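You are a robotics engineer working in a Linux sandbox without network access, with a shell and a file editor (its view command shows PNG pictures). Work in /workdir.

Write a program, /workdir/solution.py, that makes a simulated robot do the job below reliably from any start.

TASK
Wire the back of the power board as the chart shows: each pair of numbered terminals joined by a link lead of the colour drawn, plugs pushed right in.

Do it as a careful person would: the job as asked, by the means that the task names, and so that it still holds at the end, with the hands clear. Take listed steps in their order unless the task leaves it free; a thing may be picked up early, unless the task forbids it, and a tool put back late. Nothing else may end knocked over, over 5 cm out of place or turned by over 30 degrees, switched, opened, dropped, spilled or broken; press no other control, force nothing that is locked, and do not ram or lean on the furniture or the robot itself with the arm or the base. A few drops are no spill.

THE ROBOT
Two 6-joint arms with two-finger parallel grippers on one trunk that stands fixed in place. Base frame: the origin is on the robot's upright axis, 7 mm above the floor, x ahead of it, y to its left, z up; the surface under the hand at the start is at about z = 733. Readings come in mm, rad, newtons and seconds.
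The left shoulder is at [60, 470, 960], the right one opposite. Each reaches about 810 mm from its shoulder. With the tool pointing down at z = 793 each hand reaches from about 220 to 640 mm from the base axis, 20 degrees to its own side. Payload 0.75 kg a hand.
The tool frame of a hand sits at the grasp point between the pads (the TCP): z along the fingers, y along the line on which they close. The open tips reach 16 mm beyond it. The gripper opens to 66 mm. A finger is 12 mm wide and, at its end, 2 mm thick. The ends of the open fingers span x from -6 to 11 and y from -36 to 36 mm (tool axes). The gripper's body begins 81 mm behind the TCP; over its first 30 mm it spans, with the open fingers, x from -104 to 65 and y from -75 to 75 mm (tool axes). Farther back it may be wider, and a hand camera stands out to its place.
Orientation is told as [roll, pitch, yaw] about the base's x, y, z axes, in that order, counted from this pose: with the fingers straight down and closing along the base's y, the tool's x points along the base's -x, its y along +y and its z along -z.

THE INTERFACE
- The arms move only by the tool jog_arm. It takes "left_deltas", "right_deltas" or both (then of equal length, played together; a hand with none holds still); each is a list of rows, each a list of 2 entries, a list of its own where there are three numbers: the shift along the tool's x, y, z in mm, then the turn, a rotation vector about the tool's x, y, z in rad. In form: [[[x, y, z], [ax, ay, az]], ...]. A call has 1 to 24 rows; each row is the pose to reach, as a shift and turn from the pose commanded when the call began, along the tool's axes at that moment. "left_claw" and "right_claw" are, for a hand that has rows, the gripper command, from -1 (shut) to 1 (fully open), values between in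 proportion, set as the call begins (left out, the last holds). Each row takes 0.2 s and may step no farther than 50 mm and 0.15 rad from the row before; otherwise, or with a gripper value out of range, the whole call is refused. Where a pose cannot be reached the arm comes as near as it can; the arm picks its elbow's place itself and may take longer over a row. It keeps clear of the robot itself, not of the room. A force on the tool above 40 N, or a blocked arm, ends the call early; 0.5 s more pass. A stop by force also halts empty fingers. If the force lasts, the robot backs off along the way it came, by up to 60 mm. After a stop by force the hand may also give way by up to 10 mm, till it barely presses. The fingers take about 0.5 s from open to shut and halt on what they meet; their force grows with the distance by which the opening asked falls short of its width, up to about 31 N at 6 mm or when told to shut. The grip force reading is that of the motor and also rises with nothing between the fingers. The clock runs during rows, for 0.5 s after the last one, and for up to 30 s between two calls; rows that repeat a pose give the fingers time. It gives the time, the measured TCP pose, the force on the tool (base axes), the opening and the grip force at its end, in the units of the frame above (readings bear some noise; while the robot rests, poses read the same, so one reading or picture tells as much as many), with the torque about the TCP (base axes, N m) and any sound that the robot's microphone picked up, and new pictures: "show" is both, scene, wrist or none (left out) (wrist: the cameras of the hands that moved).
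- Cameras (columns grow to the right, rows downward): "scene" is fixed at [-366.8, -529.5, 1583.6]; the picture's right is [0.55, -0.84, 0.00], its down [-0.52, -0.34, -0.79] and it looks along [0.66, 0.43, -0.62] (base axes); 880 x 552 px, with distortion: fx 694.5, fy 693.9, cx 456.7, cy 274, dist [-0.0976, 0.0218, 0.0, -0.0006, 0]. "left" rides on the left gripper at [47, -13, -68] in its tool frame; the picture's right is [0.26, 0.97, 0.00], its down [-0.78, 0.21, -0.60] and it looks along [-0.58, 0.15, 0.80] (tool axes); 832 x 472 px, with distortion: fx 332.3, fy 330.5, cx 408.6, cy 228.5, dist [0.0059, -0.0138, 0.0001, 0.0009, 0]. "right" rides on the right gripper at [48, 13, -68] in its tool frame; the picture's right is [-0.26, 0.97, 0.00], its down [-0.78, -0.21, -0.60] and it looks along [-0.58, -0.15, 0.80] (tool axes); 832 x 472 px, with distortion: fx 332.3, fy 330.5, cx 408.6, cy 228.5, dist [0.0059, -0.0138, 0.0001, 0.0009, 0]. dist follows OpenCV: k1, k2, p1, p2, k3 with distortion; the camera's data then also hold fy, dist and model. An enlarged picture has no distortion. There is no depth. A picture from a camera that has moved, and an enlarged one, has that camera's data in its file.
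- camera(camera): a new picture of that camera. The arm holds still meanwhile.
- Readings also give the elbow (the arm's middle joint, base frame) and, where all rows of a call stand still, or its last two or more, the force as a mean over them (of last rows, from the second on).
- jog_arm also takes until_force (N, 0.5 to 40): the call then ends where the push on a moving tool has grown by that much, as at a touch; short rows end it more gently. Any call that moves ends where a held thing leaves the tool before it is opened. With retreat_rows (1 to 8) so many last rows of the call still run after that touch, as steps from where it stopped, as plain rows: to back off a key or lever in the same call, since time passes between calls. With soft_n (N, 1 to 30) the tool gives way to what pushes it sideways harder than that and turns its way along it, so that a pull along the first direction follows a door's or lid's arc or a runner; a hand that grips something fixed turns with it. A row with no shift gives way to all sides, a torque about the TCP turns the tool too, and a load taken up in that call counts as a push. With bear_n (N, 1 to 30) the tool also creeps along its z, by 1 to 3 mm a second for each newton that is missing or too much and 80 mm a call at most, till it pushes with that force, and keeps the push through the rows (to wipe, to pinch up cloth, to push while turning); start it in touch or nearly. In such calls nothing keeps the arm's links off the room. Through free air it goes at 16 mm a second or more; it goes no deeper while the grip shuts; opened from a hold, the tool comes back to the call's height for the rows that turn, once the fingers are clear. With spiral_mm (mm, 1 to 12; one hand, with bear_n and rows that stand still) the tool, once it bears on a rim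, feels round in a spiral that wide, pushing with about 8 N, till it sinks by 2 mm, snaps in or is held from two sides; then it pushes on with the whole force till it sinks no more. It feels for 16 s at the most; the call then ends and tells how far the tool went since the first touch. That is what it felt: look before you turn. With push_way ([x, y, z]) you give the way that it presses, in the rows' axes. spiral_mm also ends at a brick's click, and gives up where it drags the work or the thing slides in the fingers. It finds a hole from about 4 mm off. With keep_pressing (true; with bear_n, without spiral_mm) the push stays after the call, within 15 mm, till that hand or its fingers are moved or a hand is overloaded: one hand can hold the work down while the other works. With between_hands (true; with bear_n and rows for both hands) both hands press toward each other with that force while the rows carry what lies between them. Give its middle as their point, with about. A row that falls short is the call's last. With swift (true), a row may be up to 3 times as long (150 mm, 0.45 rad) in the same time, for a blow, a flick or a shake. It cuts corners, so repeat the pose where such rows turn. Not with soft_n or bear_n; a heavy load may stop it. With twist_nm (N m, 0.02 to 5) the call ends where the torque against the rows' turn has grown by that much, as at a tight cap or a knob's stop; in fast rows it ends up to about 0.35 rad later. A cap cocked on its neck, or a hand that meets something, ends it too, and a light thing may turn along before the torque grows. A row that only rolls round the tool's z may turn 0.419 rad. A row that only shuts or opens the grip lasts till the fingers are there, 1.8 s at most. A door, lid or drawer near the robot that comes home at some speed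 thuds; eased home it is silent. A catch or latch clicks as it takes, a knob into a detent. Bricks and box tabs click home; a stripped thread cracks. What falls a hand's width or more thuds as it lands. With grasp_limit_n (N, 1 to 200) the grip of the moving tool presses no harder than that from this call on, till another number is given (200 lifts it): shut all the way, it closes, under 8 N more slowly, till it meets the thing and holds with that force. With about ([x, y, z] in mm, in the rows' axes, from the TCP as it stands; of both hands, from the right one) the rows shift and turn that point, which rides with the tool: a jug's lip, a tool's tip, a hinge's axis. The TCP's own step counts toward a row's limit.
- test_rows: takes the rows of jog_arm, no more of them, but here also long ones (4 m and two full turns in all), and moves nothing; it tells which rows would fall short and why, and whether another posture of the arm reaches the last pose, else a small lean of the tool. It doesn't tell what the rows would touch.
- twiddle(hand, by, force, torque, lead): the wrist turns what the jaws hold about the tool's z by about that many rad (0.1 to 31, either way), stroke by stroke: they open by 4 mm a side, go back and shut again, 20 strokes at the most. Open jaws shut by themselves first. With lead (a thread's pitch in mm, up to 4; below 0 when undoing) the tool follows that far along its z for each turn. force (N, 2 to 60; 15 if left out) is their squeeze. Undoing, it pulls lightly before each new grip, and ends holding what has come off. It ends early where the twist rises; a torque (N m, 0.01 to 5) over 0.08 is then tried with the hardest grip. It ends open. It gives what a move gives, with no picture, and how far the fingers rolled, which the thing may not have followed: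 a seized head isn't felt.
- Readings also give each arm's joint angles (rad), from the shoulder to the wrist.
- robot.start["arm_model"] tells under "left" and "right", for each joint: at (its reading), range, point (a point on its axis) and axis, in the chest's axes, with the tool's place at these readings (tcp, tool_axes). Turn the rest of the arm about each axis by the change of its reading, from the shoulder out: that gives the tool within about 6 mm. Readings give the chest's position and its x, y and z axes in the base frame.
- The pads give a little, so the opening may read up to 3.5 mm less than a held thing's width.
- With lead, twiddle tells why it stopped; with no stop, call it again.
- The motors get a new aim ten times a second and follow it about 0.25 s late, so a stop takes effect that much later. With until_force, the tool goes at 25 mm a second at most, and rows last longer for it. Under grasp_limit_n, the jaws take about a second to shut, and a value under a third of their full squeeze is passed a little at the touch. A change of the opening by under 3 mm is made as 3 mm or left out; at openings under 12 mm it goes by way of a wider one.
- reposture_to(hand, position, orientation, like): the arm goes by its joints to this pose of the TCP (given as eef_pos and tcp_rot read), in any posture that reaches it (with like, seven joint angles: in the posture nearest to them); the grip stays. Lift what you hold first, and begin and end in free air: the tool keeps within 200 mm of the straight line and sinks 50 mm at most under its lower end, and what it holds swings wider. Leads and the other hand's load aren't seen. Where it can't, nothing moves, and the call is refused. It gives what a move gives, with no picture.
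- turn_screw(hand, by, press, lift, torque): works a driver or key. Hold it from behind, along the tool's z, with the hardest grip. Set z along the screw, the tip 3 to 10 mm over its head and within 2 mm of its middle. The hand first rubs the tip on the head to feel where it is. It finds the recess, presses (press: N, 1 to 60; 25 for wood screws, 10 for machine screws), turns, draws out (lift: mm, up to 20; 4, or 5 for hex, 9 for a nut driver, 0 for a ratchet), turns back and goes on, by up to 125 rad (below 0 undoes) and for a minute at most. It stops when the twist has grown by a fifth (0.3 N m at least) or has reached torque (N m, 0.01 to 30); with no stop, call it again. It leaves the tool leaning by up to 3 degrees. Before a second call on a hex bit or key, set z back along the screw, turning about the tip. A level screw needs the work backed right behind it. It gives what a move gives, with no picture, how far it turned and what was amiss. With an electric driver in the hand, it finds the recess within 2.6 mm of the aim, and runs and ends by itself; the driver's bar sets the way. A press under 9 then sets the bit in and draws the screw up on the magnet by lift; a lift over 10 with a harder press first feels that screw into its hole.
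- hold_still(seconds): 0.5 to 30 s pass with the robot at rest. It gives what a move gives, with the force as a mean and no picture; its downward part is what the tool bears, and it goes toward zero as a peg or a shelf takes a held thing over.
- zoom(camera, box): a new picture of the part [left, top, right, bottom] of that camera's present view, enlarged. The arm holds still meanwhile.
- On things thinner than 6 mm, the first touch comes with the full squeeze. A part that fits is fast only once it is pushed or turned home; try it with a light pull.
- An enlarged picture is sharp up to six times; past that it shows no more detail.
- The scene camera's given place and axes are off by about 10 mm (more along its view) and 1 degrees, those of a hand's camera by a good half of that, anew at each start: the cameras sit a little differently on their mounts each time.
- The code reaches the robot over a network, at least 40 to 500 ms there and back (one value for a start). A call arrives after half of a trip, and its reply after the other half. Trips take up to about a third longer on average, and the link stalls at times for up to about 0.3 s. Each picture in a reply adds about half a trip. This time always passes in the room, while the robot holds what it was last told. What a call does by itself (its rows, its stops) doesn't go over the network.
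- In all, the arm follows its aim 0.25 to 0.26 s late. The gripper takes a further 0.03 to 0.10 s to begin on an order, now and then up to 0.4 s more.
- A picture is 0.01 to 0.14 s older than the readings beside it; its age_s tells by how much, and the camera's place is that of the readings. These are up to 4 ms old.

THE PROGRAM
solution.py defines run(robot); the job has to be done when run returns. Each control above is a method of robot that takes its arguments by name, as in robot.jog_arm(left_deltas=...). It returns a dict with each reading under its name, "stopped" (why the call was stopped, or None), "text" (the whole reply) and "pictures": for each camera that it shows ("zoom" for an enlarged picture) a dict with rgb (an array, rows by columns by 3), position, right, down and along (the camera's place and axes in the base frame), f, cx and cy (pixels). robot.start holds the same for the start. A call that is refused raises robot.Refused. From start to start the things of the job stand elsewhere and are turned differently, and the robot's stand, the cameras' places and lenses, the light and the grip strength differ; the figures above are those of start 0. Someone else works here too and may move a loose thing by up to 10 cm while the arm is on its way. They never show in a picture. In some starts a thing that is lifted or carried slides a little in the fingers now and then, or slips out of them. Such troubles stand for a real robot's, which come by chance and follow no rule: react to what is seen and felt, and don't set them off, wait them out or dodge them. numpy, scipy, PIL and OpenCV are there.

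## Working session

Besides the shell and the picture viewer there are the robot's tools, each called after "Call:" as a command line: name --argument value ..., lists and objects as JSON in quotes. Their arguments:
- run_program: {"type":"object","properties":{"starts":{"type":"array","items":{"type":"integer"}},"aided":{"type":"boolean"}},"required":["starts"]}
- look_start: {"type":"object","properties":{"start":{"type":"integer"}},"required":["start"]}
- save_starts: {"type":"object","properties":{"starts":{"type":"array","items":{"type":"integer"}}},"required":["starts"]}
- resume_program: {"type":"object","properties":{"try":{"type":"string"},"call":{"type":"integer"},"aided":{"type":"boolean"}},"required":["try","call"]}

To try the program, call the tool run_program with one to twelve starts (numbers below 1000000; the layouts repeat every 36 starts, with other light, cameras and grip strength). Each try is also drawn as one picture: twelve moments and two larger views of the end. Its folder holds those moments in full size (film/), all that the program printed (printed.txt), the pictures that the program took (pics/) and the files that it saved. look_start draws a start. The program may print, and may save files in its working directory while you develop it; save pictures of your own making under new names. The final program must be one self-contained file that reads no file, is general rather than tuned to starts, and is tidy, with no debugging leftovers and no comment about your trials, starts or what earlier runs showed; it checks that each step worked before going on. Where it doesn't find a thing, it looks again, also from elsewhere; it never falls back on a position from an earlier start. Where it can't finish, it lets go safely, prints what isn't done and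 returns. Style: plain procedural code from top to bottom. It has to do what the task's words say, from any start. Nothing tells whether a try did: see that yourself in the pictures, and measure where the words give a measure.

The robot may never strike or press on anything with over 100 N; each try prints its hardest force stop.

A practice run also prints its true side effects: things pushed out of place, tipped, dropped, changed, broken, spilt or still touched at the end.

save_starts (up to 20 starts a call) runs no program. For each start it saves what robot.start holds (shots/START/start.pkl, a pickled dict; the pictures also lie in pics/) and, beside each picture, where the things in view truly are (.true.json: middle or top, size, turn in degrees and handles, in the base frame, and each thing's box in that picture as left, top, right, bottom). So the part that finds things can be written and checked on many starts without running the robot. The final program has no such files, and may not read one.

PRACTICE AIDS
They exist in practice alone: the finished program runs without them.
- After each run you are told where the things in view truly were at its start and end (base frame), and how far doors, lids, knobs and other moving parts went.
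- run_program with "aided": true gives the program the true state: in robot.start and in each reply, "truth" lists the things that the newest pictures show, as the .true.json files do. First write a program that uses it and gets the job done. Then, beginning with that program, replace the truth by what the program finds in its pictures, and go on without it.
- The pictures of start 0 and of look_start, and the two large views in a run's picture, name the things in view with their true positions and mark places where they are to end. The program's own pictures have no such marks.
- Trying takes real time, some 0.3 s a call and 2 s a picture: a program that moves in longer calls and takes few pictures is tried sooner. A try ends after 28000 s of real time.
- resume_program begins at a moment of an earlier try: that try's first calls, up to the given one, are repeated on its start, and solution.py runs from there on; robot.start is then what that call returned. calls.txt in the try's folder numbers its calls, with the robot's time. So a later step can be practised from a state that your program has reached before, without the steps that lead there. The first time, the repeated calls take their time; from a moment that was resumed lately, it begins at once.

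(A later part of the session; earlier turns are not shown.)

```bash
cd /workdir && cat src/d_board.py src/f_room.py
```

```text
# ---------------------------------------------------------------- pictures

def as_view(picture):
    """An undistorted picture with its camera matrix and the camera's place as it is told."""
    K = np.array([[picture["f"], 0, picture["cx"]], [0, picture["f"], picture["cy"]], [0, 0, 1.0]])
    rgb = picture["rgb"]
    if picture.get("dist") is not None:
        lens = K.copy()
        lens[1, 1] = picture["fy"]
        rgb = cv2.undistort(rgb, lens, np.array(picture["dist"]), None, K)
    return SimpleNamespace(rgb=rgb, K=K, C=np.array(picture["position"], float), layers={}, floor=0,
                           R=np.stack([picture["right"], picture["down"], picture["along"]], 1))


def camera_pose(hand, p, R, mount=None):
    mount = W.mount[hand] if mount is None else mount
    place, axes = W.camera[hand]
    return p + R @ (place + mount[:3]), R @ from_rotvec(mount[3:]) @ axes


def look(hand, box=None):
    """A picture from a hand's camera, with the camera's calibrated place."""
    box = (0, 0) + W.frame if box is None else box
    view = as_view(W.robot.zoom(camera=hand, box=[int(round(b)) for b in box])["pictures"]["zoom"])
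    view.hand, view.motors, view.tool, view.width = hand, read_joints(hand), pose(hand), opening(hand)
    view.C, view.R = camera_pose(hand, *view.tool)
    return view


def project(view, points):
    p = (points - view.C) @ (view.R @ view.K.T)
    return p[..., :2] / np.maximum(p[..., 2:], 1e-3)


def rays(view, pixels):
    return np.concatenate([pixels, np.ones_like(pixels[..., :1])], -1) @ (view.R @ np.linalg.inv(view.K)).T


def on_level(view, pixels, z):
    d = rays(view, pixels)
    return view.C + d * (z - view.C[2]) / d[..., 2:]


def top_view(view, corner, shape, pitch, image=None):
    """The picture laid on the level of `corner`; columns run along x and rows along y."""
    H = view.K @ view.R.T @ np.stack([[pitch, 0, 0], [0, pitch, 0], corner - view.C], 1)
    top = cv2.warpPerspective(view.rgb if image is None else image, H, shape[::-1],
                              flags=cv2.INTER_LINEAR | cv2.WARP_INVERSE_MAP)
    rows, columns = np.ogrid[:shape[0], :shape[1]]
    top[H[2, 0] * columns + H[2, 1] * rows + H[2, 2] <= 0] = 0
    return top


# ---------------------------------------------------------------- the board

def find_rings(view, corner, shape, pitch):
    """Middles of the brass rings on white, on the level of `corner`, the clearest first."""
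    light = np.log(top_view(view, corner, shape, pitch).astype(np.float32) + 12)
    yellow = np.minimum(light[..., 0], light[..., 1] + 0.15) - light[..., 2]
    half = int(8.5 / pitch)
    x, y = np.meshgrid(*[np.arange(-half, half + 1) * pitch] * 2)
    radius, angle = np.hypot(x, y), np.arctan2(y, x)
    ring, around = (radius > 2.3) & (radius < 4.6), (radius > 5.8) & (radius < 7.8)
    quarters = []
    for k in range(4):
        sector = np.cos(angle - k * np.pi / 2) > 0.6
        a, b = ring & sector, around & sector
        quarters.append(cv2.filter2D(yellow, -1, (a / a.sum() - b / b.sum()).astype(np.float32)))
    score, weakest = np.mean(quarters, 0), np.min(quarters, 0)
    white = cv2.filter2D(light.min(2), -1, (around / around.sum()).astype(np.float32)) > np.log(70)
    peak = (score == cv2.dilate(score, np.ones((half, half), np.uint8))) & (weakest > 0.05) & (weakest > 0.4 * score)
    v, u = np.nonzero((peak & white)[1:-1, 1:-1])
    order = np.argsort(-score[v + 1, u + 1])[:30]
    v, u = v[order] + 1, u[order] + 1
    middle = score[v, u]
    du = (score[v, u - 1] - score[v, u + 1]) / (2 * (score[v, u - 1] + score[v, u + 1] - 2 * middle) - 1e-9)
    dv = (score[v - 1, u] - score[v + 1, u]) / (2 * (score[v - 1, u] + score[v + 1, u] - 2 * middle) - 1e-9)
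    return corner + pitch * np.stack([u + du, v + dv, 0 * du], 1)


def find_sockets(view):
    """Which sockets a picture shows, and at which pixels, with no knowledge of the board's place."""
    rings = find_rings(view, np.array([250.0, -350.0, W.top]), (1170, 670), 0.6)
    seen, model = rings[:, 0] + 1j * rings[:, 1], SOCKETS[:, 0] + 1j * SOCKETS[:, 1]
    i, j = np.nonzero(np.abs(np.abs(model[:, None] - model) - 85) < 45)
    best, expected = 4.0, None
    for a in range(len(seen)):
        for b in range(a):
            turn = (seen[a] - seen[b]) / (model[i] - model[j])
            likely = (np.abs(np.abs(turn) - 1) < 0.25) & (np.abs(np.angle(turn)) < 0.5)
            if likely.any():
                guess = seen[a] + turn[likely, None] * (model - model[i[likely], None])
                score = np.exp(-(np.abs(guess[:, :, None] - seen).min(2) / 4) ** 2).sum(1)
                if score.max() > best:
                    best, expected = score.max(), guess[score.argmax()]
    if expected is None:
        return None
    for tolerance in (6, 6, 3, 1.5):
        gaps = np.abs(expected[:, None] - seen)
        ids = np.nonzero(gaps.min(1) < tolerance)[0]
        matched = rings[gaps.argmin(1)[ids]]
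        H = cv2.findHomography(SOCKETS[ids], matched[:, :2], 0)[0] if len(ids) >= 7 else None
        if H is None:
            return None
        expected = cv2.perspectiveTransform(SOCKETS[None], H)[0] @ [1, 1j]
    return ids, project(view, matched)


def from_board(points, board=None):
    """Base coordinates of points told in the board's nominal frame, whose z is zero on top of the blocks."""
    x, y, z, yaw, scale = W.board if board is None else board
    points = np.asarray(points, float)
    if points.shape[-1] == 2:
        points = np.concatenate([points, np.zeros_like(points[..., :1])], -1)
    return scale * points @ rot_z(yaw).T + [x, y, z]


def to_board(points):
    return (points - W.board[:3]) @ rot_z(W.board[3]) / W.board[4]


def locate_board():
    """A first rough place for the board, from the start's pictures or from a look along the table."""
    views = [as_view(picture) for picture in W.robot.start["pictures"].values()]
    posts = [(hand, np.array([x, SIDE[hand] * y, 1020.0]), tilt)
             for x, y, tilt in ((330, 90, -0.1), (260, 40, -0.1), (380, 150, 0.1)) for hand in HANDS]
    while True:
        middles = []
        for view in views:
            found = find_sockets(view)
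            if found is not None:
                middles.append((on_level(view, found[1], W.top)[:, :2] - SOCKETS[found[0]]).mean(0))
        if middles:
            W.board = np.r_[np.median(middles, 0), W.top, 0.0, 1.0]
            return
        if not posts:
            raise Trouble("the board was not found")
        hand, p, tilt = posts.pop(0)
        park(OTHER[hand])
        swing(hand, inverse(hand, p, attitude(0, tilt)))
        views = [look(hand)]


def park(hand):
    p, R = pose(hand)
    if np.linalg.norm(p - parking(hand)) > 30:
        swing(hand, inverse(hand, parking(hand), attitude(0)))


def parking(hand):
    return np.array([330.0, 480.0 * SIDE[hand], 1010.0])


def calibration_postures(hand, count, rng):
    """Well spread postures that show the board above the fingers, in a short order."""
    middle, found = W.board[:3], []
    for _ in range(40000):
        p = rng.uniform([230, middle[1] - 120, 860], [middle[0] + 10, middle[1] + 120, 1040]) + [0, 80 * SIDE[hand], 0]
        R = attitude(*rng.uniform([-1.3, -0.5, -0.4], [1.3, 0.6, 0.4]))
        C, axes = camera_pose(hand, p, R)
        x, y, depth = axes.T @ (middle - C)
        if not (170 < depth < 330 and abs(x) < 0.35 * depth and -0.5 * depth < y < -0.25 * depth):
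            continue
        q = inverse(hand, p, R)
        if joint_margin(hand, q) > 0.12 and abs(q[3]) < 1.8 and (p + R @ [-104, 0, -111])[0] < middle[0] + 80:
            found.append(q)
        if len(found) == 120:
            break
    found = np.array(found)
    chosen = [found[0]]
    while len(chosen) < count:
        gaps = np.linalg.norm((found[:, None] - chosen) * [2, 2, 2, 1, 1.5, 0.6], axis=2).min(1)
        chosen.append(found[gaps.argmax()])
    ordered = [joints(hand)]
    while chosen:
        ordered.append(chosen.pop(int(np.argmin([np.abs(q - ordered[-1]).max() for q in chosen]))))
    return ordered[1:]


def finger_hull(width, side, length=60.0):
    """Corners, in the tool's frame, of the wedge that ends a finger."""
    return np.array([(x, side * (width / 2 + y), FINGERTIP[2] - back) for back in (0, length)
                     for x in (-1.7 - 0.45 * back, 8.5 + 0.215 * back) for y in (0.075 * back, 1.7 + 0.44 * back)])


def fill_hull(image, pixels, value):
    cv2.fillConvexPoly(image, cv2.convexHull(np.round(np.clip(pixels, -9000, 9000) * 16).astype(np.int32)),
                       value, cv2.LINE_AA, 4)


def find_fingertips(hand, views):
    """Directions from a hand's camera to its open fingertips, which stay dark in all its pictures."""
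    dark = -np.log(np.max([view.rgb.max(2) for view in views], 0).clip(70, 170).astype(np.float32))
    own = SimpleNamespace(K=views[0].K)
    own.C, own.R = camera_pose(hand, np.zeros(3), np.eye(3))
    directions = []
    for side in (1, -1):
        tip = project(own, FINGERTIP + [0, 33 * side, 0])
        stencil = np.zeros((61, 61), np.uint8)
        fill_hull(stencil, project(own, finger_hull(66, side)) - tip + 30, 255)
        patch = cv2.getRectSubPix(dark, (161, 161), tuple(map(float, tip)))
        score = cv2.resize(cv2.matchTemplate(patch, stencil.astype(np.float32), cv2.TM_CCOEFF_NORMED),
                           None, fx=4, fy=4, interpolation=cv2.INTER_CUBIC)
        _, best, _, place = cv2.minMaxLoc(score)
        if best < 0.85:
            return None
        directions.append((tip + (np.array(place) - 1.5) / 4 - 50 - own.K[:2, 2]) / own.K[0, 0])
    return np.array(directions)


def fit_calibration():
    """The board's place and size, the arms' errors and the cameras' mounts that explain all sightings."""
    spread = np.tile(np.r_[[0.012] * 3, [0.05] * 3, [6.0] * 3, [0.02] * 3, [2.0] * 3], 2)
    tips = FINGERTIP + np.array([[0, 33, 0], [0, -33, 0]])

    def misses(x):
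        places, parts, errors = from_board(SOCKETS, x[:5]), [], dict(zip(HANDS, x[5:].reshape(2, 15)))
        for hand, directions in W.fingertips.items():
            if directions is not None:
                C, R = camera_pose(hand, np.zeros(3), np.eye(3), errors[hand][6:12])
                local = (tips - C) @ R
                parts.append((local[:, :2] - directions * local[:, 2:]).ravel() / 0.15)
        for hand, motors, ids, directions in W.sightings:
            own = errors[hand]
            C, R = camera_pose(hand, *forward(hand, motors + own[:6]), own[6:12])
            local = (places[ids] - C + W.stand[hand] - own[12:]) @ R
            miss = local[:, :2] - directions * local[:, 2:]
            common = miss.mean(0)
            parts.append(np.r_[common / 0.5, (miss - common).ravel() / 0.4])
        return np.concatenate(parts + [x[5:] / spread, [(x[4] - 0.97) / 0.05]])

    x = np.concatenate([W.board] + [np.r_[W.offset[hand], W.mount[hand], W.stand[hand]] for hand in HANDS])
    x = least_squares(misses, x, x_scale="jac", max_nfev=6).x
    x = least_squares(misses, x, x_scale="jac", loss="cauchy", f_scale=2.0, max_nfev=12).x
    misfit = np.median(np.abs(misses(x)))
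    W.board, W.top = x[:5], x[2]
    for hand, own in zip(HANDS, x[5:].reshape(2, 15)):
        W.offset[hand], W.mount[hand], W.stand[hand] = own[:6], own[6:12], own[12:]
    return misfit


def calibrate():
    locate_board()
    rng = np.random.default_rng(0)
    for hand in HANDS:
        park(OTHER[hand])
        views = []
        for count in (9, 5, 5):
            for q in calibration_postures(hand, count, rng):
                swing(hand, q, width=66)
                view = look(hand)
                views.append(view)
                found = find_sockets(view)
                if found is not None:
                    W.sightings.append((hand, view.motors, found[0], (found[1] - view.K[:2, 2]) / view.K[0, 0]))
            sightings = sum(s[0] == hand for s in W.sightings)
            for _ in range(2 * (sightings >= 3)):
                W.fingertips[hand] = find_fingertips(hand, views)
                misfit = fit_calibration()
            if sightings >= 8 and misfit < 1 and W.fingertips[hand] is not None:
                break
        else:
            raise Trouble("the %s arm could not be calibrated" % hand)


def begin(robot):
    W.robot, W.reading, W.top, W.sightings = robot, robot.start, 783.0, []
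    W.offset, W.mount, W.stand = ({hand: np.zeros(n) for hand in HANDS} for n in (6, 6, 3))
    W.fingertips, W.aim, W.strain, W.doubt, W.stock = {}, {}, {}, {}, {}
    W.fitted, W.home, W.proud = {}, set(), set()  # sockets with a plug, and those where it did or did not go right in
    W.engaged, W.mishaps = False, 0  # whether the fingers are at a plug whose pin may be in a socket
    W.misses = dict.fromkeys(HANDS, 0)
    W.frame = robot.start["pictures"]["left"]["rgb"].shape[1::-1]
    W.camera, W.lens = {}, {}
    for hand in HANDS:
        view, (p, R) = as_view(robot.start["pictures"][hand]), read_pose(hand)
        W.camera[hand] = (R.T @ (view.C - p), Rotation.from_matrix(R.T @ view.R).as_matrix())
        W.lens[hand] = view.K
        forget_aim(hand)


# ---------------------------------------------------------------- room for the hand

def level(z):
    return W.board[2] + W.board[4] * z


def ground(points):
    """Height of whatever stands fixed under the points: table, board, chart or the robot's own base plate."""
    x, y, _ = to_board(points).T
    top = np.where(np.abs(y) < 250, np.maximum(TABLE + 2.5 * (x - 185), TABLE), TABLE)
    for x0, x1, y0, y1, z in BOXES:
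        top = np.where((x > x0) & (x < x1) & (y > y0) & (y < y1), z, top)
    return np.where(points[..., 0] < 180, 833, level(top))


def obstacles(around, floor):
    """Points on all that rises above a floor near a place, with the fitted plugs but for one at that very place."""
    grids = [np.mgrid[-reach:reach:pitch, -reach:reach:pitch, 0:1].reshape(3, -1).T
             for reach, pitch in ((48, 2.5), (170, 10))]
    points = np.concatenate(grids) + around
    points[:, 2] = ground(points)
    upright = np.array([radius * heading(k * np.pi / 4) + z * UP for k in range(8)
                        for z, radius in ((8, 5), (14, 5), (20, 5), (26, 5), (31, 3), (36, 2.5))])
    plugs = [socket_at(n) + W.board[4] * upright for n in W.fitted if np.linalg.norm(socket_at(n) - around) > 7]
    return np.concatenate([points[points[:, 2] > floor]] + plugs)


def socket_at(number):
    return from_board(SOCKETS[number - 1])


def clearance(points, p, R, width):
    """How far the points keep from the fingers, the gripper's rails and its cameras."""
    x, y, z = ((points - p) @ R).T
    y, back = np.abs(y), FINGERTIP[2] - z
    fingers = [-back, 0.91 * (-1.7 - 0.45 * back - x), 0.98 * (x - 8.5 - 0.215 * back),
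               0.92 * (y - width / 2 - 1.7 - 0.44 * back), back - 90]
    rails = [y - 80, -40 - x, x - 25, 86 - back, back - 120]
    cameras = [y - 35, -122 - x, x - 65, np.where(x > 0, 94, 104) - back]
    return np.min([np.max(fingers, 0), np.max(rails, 0) - 3, np.max(cameras, 0) - 3], initial=50)


def bearing(hand, point):
    offset = point - shoulder(hand)
    return np.arctan2(offset[1], offset[0])


def distance(hand, point):
    return np.linalg.norm((point - shoulder(hand))[:2])


def reaches(hand, p, R):
    return joint_margin(hand, inverse(hand, p, R)) > 0


def reach_out(hand, point, carried, least_tilt=0.0):
    """The most upright pose that brings a point riding with the tool to a place."""
    for tilt in np.arange(least_tilt, 1.2, 0.05):
        for skew in (0, 0.5, -0.5):
            R = attitude(bearing(hand, point) + skew, tilt)
            if reaches(hand, point - R @ carried, R):
                return point - R @ carried, R
    raise Trouble("a place is beyond the %s arm's reach" % hand)


def take_turn(hand):
    """Only one arm works at a time."""
    other = OTHER[hand]
    if np.linalg.norm(pose(other)[0] - parking(other)) > 30:
        travel(other, parking(other), attitude(0), level(110))
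```

```bash
cd /workdir && cat src/e_plugs.py
```

```text
# ---------------------------------------------------------------- seeing plugs
# A plug's pose is its base, where the pin leaves the body, and its axis, along which the pin points.

def tint(view, colour):
    """How much each pixel has of a lead's colour: about 0 around it, 1 on it, and NaN behind the fingers."""
    if colour not in view.layers:
        r, g, b = cv2.split(np.log(cv2.GaussianBlur(view.rgb.astype(np.float32), (0, 0), 0.7) + 12))
        most, least = np.maximum(np.maximum(r, g), b), np.minimum(np.minimum(r, g), b)
        if colour == "red":
            amount = r - g - 0.2 - 0.5 * np.maximum(g - b - 0.3, 0)
        elif colour == "yellow":
            amount = g - b - 0.2 - 1.5 * np.maximum(np.abs(r - g - 0.2) - 0.25, 0)
        elif colour == "green":
            amount = g - r
        else:
            amount = np.percentile(most, 80) - 0.15 - most - 1.5 * np.maximum(most - least - 0.25, 0)
        amount = np.maximum(amount / 0.7, 0)
        hidden = np.zeros(amount.shape, np.uint8)
        for side in (1, -1):
            fill_hull(hidden, project(view, view.tool[0] + finger_hull(view.width, side, 80) @ view.tool[1].T), 255)
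        amount[cv2.dilate(hidden, None, iterations=int(view.K[0, 0] / 90)) > 0] = np.nan
        view.layers[colour] = amount
    return view.layers[colour]


def sample(image, pixels):
    return cv2.remap(image, pixels.astype(np.float32), None, cv2.INTER_LINEAR, borderValue=(np.nan,) * 3)


def outline(view, base, axis, half):
    """Pixels on the outlines of many plugs, and outward steps of a millimetre from them.

    Each row of `half` tells a point of one half: how far along the axis, the radius there, and the angle from the
    flank round that circle toward the pin.
    """
    out, radius, angle = np.concatenate([half, np.multiply(half, [1, 1, -1]) + [0, 0, np.pi]]).T
    sight = unit(base - view.C)
    across = unit(np.cross(axis, sight))
    along = np.cross(sight, across)
    slant = np.abs(np.sum(axis * sight, 1, keepdims=True))
    places = W.board[4] * np.stack([out, radius * np.cos(angle), radius * np.sin(angle)], 1)
    points = base[:, None] + places @ np.stack([axis, across, slant * along], 1)
    normals = np.stack([np.cos(angle), np.sin(angle)], 1) @ np.stack([(slant + 0.05) * across, along], 1)
    pixels = project(view, points)
    return pixels, project(view, points + unit(normals)) - pixels


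def likeness(view, colour, base, axis, reaches):
    """How well each of many poses fits the coloured body and tail of a plug in a picture, up to 1."""
    half = [(-t, RADIUS, 0) for t in np.linspace(1.5, BODY - 1.5, 9)] + [(0, RADIUS, a) for a in (0.6, 0.75, 0.9, 1.05)]
    half += [(-BODY, RADIUS, -0.55)] + [(-BODY - t, 3.6 - 0.1 * t, 0) for t in (4, 6.5, 9)]
    image, (pixels, outward) = tint(view, colour), outline(view, base, axis, half)
    core, pin = (sample(image, project(view, base[:, None] + W.board[4] * out[:, None] * axis[:, None]))
                 for out in (np.linspace(-5, -32, 8), np.linspace(7, 12, 3)))
    mean = np.nansum(core, 1, keepdims=True) / (np.isfinite(core).sum(1, keepdims=True) + 1e-6)
    score = (-0.5 * np.nan_to_num(np.abs(core - mean)).mean(1) - np.maximum(0.6 - mean[:, 0], 0)
             - 0.4 * np.nan_to_num(np.clip(pin - mean + 0.4, 0, 0.4)).mean(1))
    for reach in reaches:
        step = sample(image, pixels - reach * outward) - sample(image, pixels + reach * outward)
        score += np.nan_to_num(np.tanh(step / 0.4), nan=0.3).mean(1) / len(reaches)
    return score


def edges(view, blur):
    """Each pixel's edge, as the cosine and sine of twice its direction, about as strong whatever its contrast."""
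    if blur and blur not in view.layers:
        view.layers[blur] = cv2.GaussianBlur(edges(view, 0), (0, 0), blur) * np.hypot(1, blur / 1.1)
    elif blur not in view.layers:
        light = np.sqrt(view.rgb.astype(np.float32) + 10)
        down, right = np.gradient(cv2.GaussianBlur(light, (0, 0), 1.3), axis=(0, 1))
        field = ((down - 1j * right) ** 2).sum(2)
        power = np.abs(field)
        shading = cv2.morphologyEx(power, cv2.MORPH_OPEN, disc(9))
        field /= cv2.dilate(power, disc(5)) + 12 * np.median(power) + 6 * shading + 1e-9
        view.layers[0] = cv2.merge([field.real, field.imag])
    return view.layers[blur]


def contour(view, base, axis):
    """The edges that many plugs show: pixels of both ends of each short piece, and how much it counts."""
    sight = unit(base - view.C)
    across = unit(np.cross(axis, sight))
    frame = np.stack([axis, across, np.cross(axis, across)], 1) * W.board[4]
    slant = np.sum(axis * sight, 1, keepdims=True)
    face, covered = np.clip(-12 * slant, 0, 1), 4.6 * slant / np.sqrt(1.0001 - slant ** 2)
    quarter, pin = np.linspace(0, np.pi / 2, 6), np.linspace(0, PIN - 2, 11)
    lines = [(np.linspace(1 - BODY, -8, 7), RADIUS, 0, 0.5), (np.linspace(-8, 0, 6), RADIUS, 0, 1),
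             (0, RADIUS, quarter, 2 - 0.8 * face), (0, RADIUS, -0.7 * quarter, 2 * face),
             (0.4 - BODY, RADIUS - 0.2, quarter, 1), (pin, 1.75, 0, np.clip((pin[1:] - covered) / 1.2, 0, 1)),
             (PIN - np.array([2, 1, 0, 0, 0]), [1.75, 1.45, 1.1, 1.1, 1.1], [0, 0.1, 0.3, 0.9, np.pi / 2], 3)]
    starts, ends, weights = [], [], []
    for out, radius, angle, weight in lines:
        for side in (1, -1):
            points = np.stack(np.broadcast_arrays(out, side * np.cos(angle) * radius, np.sin(angle) * radius), 1)
            starts.append(points[:-1])
            ends.append(points[1:])
            weights.append(weight * np.ones((len(base), len(points) - 1)))
    starts, ends = (base[:, None] + np.concatenate(points) @ frame for points in (starts, ends))
    return project(view, starts), project(view, ends), np.hstack(weights) * (ends[..., 2] > view.floor)


def traced(view, base, axis, blur):
    """How much of the contours of many plugs runs along edges, less what finds none."""
    starts, ends, weights = contour(view, base, axis)
    x, y = np.moveaxis(ends - starts, 2, 0)
    found = sample(edges(view, blur), (starts + ends) / 2)
    length = np.hypot(x, y) + 1e-6
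    along = (found[..., 0] * (x * x - y * y) + found[..., 1] * 2 * x * y) / length ** 2
    millimetre = view.K[0, 0] / np.linalg.norm(base - view.C, axis=1)
    return np.nansum(weights * length * (np.clip(along, 0, 0.9) - 0.3), 1) / millimetre / 50


def refine(rate, base, axis, spread, turn, rounds=14):
    """The pose near the given one that is rated best, by a shrinking random search."""
    rng = np.random.default_rng(0)
    best = mean = np.r_[base, axis]
    scatter = np.diag(np.r_[np.ones(3) * spread, np.ones(3) * turn] ** 2)
    for _ in range(rounds):
        poses = np.vstack([best, rng.multivariate_normal(mean, scatter, 400)])
        poses[:, 3:] = unit(poses[:, 3:])
        scores = rate(poses[:, :3], poses[:, 3:])
        elite = poses[np.argsort(-scores)[:40]]
        scatter = 0.15 * scatter + 0.85 * (elite - mean).T @ (elite - mean) / len(elite)
        best, mean = elite[0], elite.mean(0)
    return SimpleNamespace(base=best[:3], axis=best[3:], score=scores.max())


def best_fit(views, colour, guesses, unlikely):
    """The plug that fits enlarged pictures best, starting from groups of guessed bases and axes.

    A plug in plain view scores over 0.45, and one behind a cord about 0.25.
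    """
    def rate(blur):
        def rated(base, axis):
            return np.mean([(1 if blur > 1 else 0.5) * likeness(view, colour, base, axis, (1.0,))
                            + traced(view, base, axis, blur) for view in views], 0) - unlikely(base, axis)
        return rated

    def leading(fits, count):
        return sorted(fits, key=lambda fit: -fit.score)[:count]

    fits = []
    for bases, axes in guesses:
        scores = rate(4)(bases, axes)
        fits.append(SimpleNamespace(base=bases[scores.argmax()], axis=axes[scores.argmax()], score=scores.max()))
    fits = [refine(rate(2), fit.base, fit.axis, 0.8, 0.045, 5) for fit in leading(fits, 8)]
    plug = leading([refine(rate(len(views) - 1), fit.base, fit.axis, 0.35, 0.02, 10) for fit in leading(fits, 4)], 1)[0]
    plug.colour, plug.view = colour, views[-1]
    return plug


def disc(size):
    return cv2.getStructuringElement(cv2.MORPH_ELLIPSE, (size, size))


def find_plugs(view, colour, around, reach):
    """The plugs of a colour that seem to lie on the level of a point and within reach of it."""
    corner, size, half = around - [reach, reach, 0], int(2 * reach), W.board[4] * BODY / 2
    top = np.nan_to_num(top_view(view, corner, (size, size), 1.0, tint(view, colour)))
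    blob = cv2.erode(top, disc(5)) - cv2.morphologyEx(top, cv2.MORPH_OPEN, disc(25))
    blob[::2] = blob[:, ::2] = 0
    rows, columns = np.nonzero((blob > 0.2) & (top > 0.5))
    seeds = corner + np.stack([columns, rows, 0 * rows], 1)[np.argsort(-blob[rows, columns])[:2500]]
    if not len(seeds):
        return []
    axes = np.array([heading(yaw) for yaw in np.arange(24) * np.pi / 12])
    scores = np.array([likeness(view, colour, seeds + half * axis, 0 * seeds + axis, (2.0,)) for axis in axes])
    plugs = []
    while scores.max() > 0.35 and len(plugs) < 3 + reach / 18:
        way, seed = np.unravel_index(scores.argmax(), scores.shape)
        plug = max((refine(lambda b, a: likeness(view, colour, b, a, (1.0, 2.0)), seeds[seed] + half * axis, axis,
                           [2, 2, 0], [0.12, 0.12, 0], 5) for axis in (axes[way], -axes[way])), key=lambda p: p.score)
        plug.colour, plug.view = colour, view
        plugs.append(plug)
        scores[:, (off_plug(plug, seeds) < 6) | (np.linalg.norm(seeds - seeds[seed], axis=1) < 4)] = 0
    return plugs


def off_plug(plug, points):
    """Distances from the stretch of a plug's axis that runs through its body and tail."""
    along = np.clip((points - plug.base) @ plug.axis, -W.board[4] * (BODY + TAIL), 0)
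    return np.linalg.norm(points - plug.base - along[..., None] * plug.axis, axis=-1)


def middle(plug):
    return plug.base - W.board[4] * BODY / 2 * plug.axis


def resting_plug(views, guess):
    """The pose of a loose plug that was taken to lie flat; it may lean or hang, and point either way."""
    out, radius = W.board[4] * np.array([[PIN, 0, -BODY / 2, -BODY, -BODY - TAIL], [1.1, RADIUS, RADIUS, RADIUS, 2.6]])

    def unlikely(base, axis):
        points = (base[:, None] + out[:, None] * axis[:, None]).reshape(-1, 3)
        gaps = (points[:, 2] - ground(points)).reshape(-1, 5) - radius * np.hypot(axis[:, :1], axis[:, 1:2])
        return 0.04 * np.log1p((gaps.min(1) / 3) ** 2) + 0.015 * np.log1p((axis[:, 2] / 0.1) ** 2)

    sight = unit(middle(guess) - guess.view.C)
    across = unit(np.cross(guess.axis, sight))
    along, aside, rise = np.mgrid[-10:11:2.0, -3:4:1.5, -18:56:6.0].reshape(3, -1, 1)
    middles = middle(guess) + along * np.cross(sight, across) + aside * across + rise * sight / min(sight[2], -0.5)
    axes = [from_rotvec(turn * across) @ guess.axis for turn in np.arange(24) * np.pi / 12]
    guesses = [(middles + W.board[4] * BODY / 2 * axis, 0 * middles + axis) for axis in axes if abs(axis @ sight) < 0.95]
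    plug = best_fit(views, guess.colour, guesses, unlikely)
    if plug.colour == "black" and not any(gleams(view, plug) for view in views):
        plug.score *= 0.5
    return plug


def gleams(view, plug):
    """Whether a black plug has the bright steel pin that tells it from a shadow."""
    out, aside = np.mgrid[3:12:1.0, -1.2:1.3:0.3][..., None]
    pin = plug.base + out * plug.axis + aside * unit(np.cross(plug.axis, plug.base - view.C))
    steel, body = (np.log(sample(view.rgb.astype(np.float32), project(view, points)) + 12)
                   for points in (pin, pin - 20 * plug.axis))
    return np.percentile((2 * steel.min(2) - steel.max(2)).max(1), 65) > np.median(body) + 0.75


def standing_plug(view, colour, number):
    """The plug that stands in a socket, or None."""
    hole, view.floor = socket_at(number), level(10)

    def unlikely(base, axis):
        return (0.05 * np.sum(np.cross(hole - base, axis) ** 2, 1) + 3 * np.sum(axis[:, :2] ** 2, 1)
                + 0.05 * np.maximum(np.abs(base[:, 2] - hole[2] - 5) - 7, 0))

    x, y, rise = np.mgrid[-0.16:0.17:0.04, -0.16:0.17:0.04, -1:1.1:1].reshape(3, -1)
    axes = unit(np.stack([x, y, 0 * x - 1], 1))
    plug = best_fit([view], colour, [(hole - (gap + rise)[:, None] * axes, axes) for gap in range(0, 13, 3)], unlikely)
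    return plug if plug.score > 0.18 else None


def looks_flush(view, colour, hole):
    """Whether a plug's body comes right down to its ring or casts a shadow on it; None where the picture hides that."""
    sight, rim = unit(hole - view.C), 5.5 * W.board[4]
    across = unit(np.cross(sight, UP))
    plane = np.stack([across, np.cross(across, sight)])
    light = np.log(cv2.GaussianBlur(view.rgb.astype(np.float32), (0, 0), 1.5) + 12)
    arc = rim * np.array([(np.sin(a), np.cos(a) * sight[2]) for a in np.linspace(-1.4, 1.4, 41)])
    middles = np.mgrid[-5:5:0.15, -5:5:0.15].reshape(2, -1, 1).transpose(1, 2, 0)
    outer, inner = (sample(light, project(view, hole + (middles + k * arc) @ plane))[..., 2] for k in (1.07, 0.93))
    steps = np.nan_to_num(outer - inner).clip(0, 0.5)
    best = steps.sum(1).argmax()
    places = middles[best] + arc[9:-9, None] + np.arange(1.1, 5, 0.2)[:, None] * [0, 1]
    pixels = project(view, hole + places @ plane)
    columns = sample(light, pixels)
    shade = (columns[:, -5:].mean(1, keepdims=True) - columns[:, :10]).max(1)
    shown = (steps[best, 9:-9] > 0.25) & (sample(tint(view, colour), pixels[:, -5:]).min(1) > 0.4)
    if DEBUG: return shown.sum(), np.sort(shade.max(1)[shown]), middles[best, 0]


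def cord_across(view, hole):
    """The way from a socket to a cord that seems to lie across its rim, or None."""
    turn, off, along = np.mgrid[0:6.2:0.2, 0:6.1:0.75, -8:8.1:1].reshape(3, -1, 17)
    places = (off + 1j * along) * np.exp(1j * turn)
    pixels = project(view, hole + np.stack([places.real, places.imag, 2 + 0 * off], 2))
    covered = np.any([np.nan_to_num(sample(tint(view, colour), pixels)).min(1) > 0.55 for colour in COLOURS], 0)
    return heading(np.angle(places[covered, 8].sum())) if covered.any() else None


def held_plug(view, colour):
    """The pose, in the tool's frame, of the plug between the fingers."""
    p, R = view.tool

    def unlikely(base, axis):
        off = np.cross(p + R @ GRIP - base, axis) @ R
        return 0.004 * (np.sum((off / [0.7, 1.5, 0.7]) ** 2, 1) + (axis @ R[:, 1] / 0.04) ** 2)

    guesses = []
    for around in np.arange(0.2, 2.3, 0.2):
        angle, out, aside = np.mgrid[around - 0.07:around + 0.1:0.07, 0:28:0.7, -2:3:2.0].reshape(3, -1, 1)
        axes = np.sin(angle) * R[:, 0] + np.cos(angle) * R[:, 2]
        guesses.append((p + R @ GRIP + out * axes + aside * np.cross(axes, R[:, 1]), axes))
    held = best_fit([view], colour, guesses, unlikely)
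    held.base, held.axis = (held.base - p) @ R, held.axis @ R
    held.tip, held.angle = held.base + W.board[4] * PIN * held.axis, np.arctan2(held.axis[0], held.axis[2])
    return held
```

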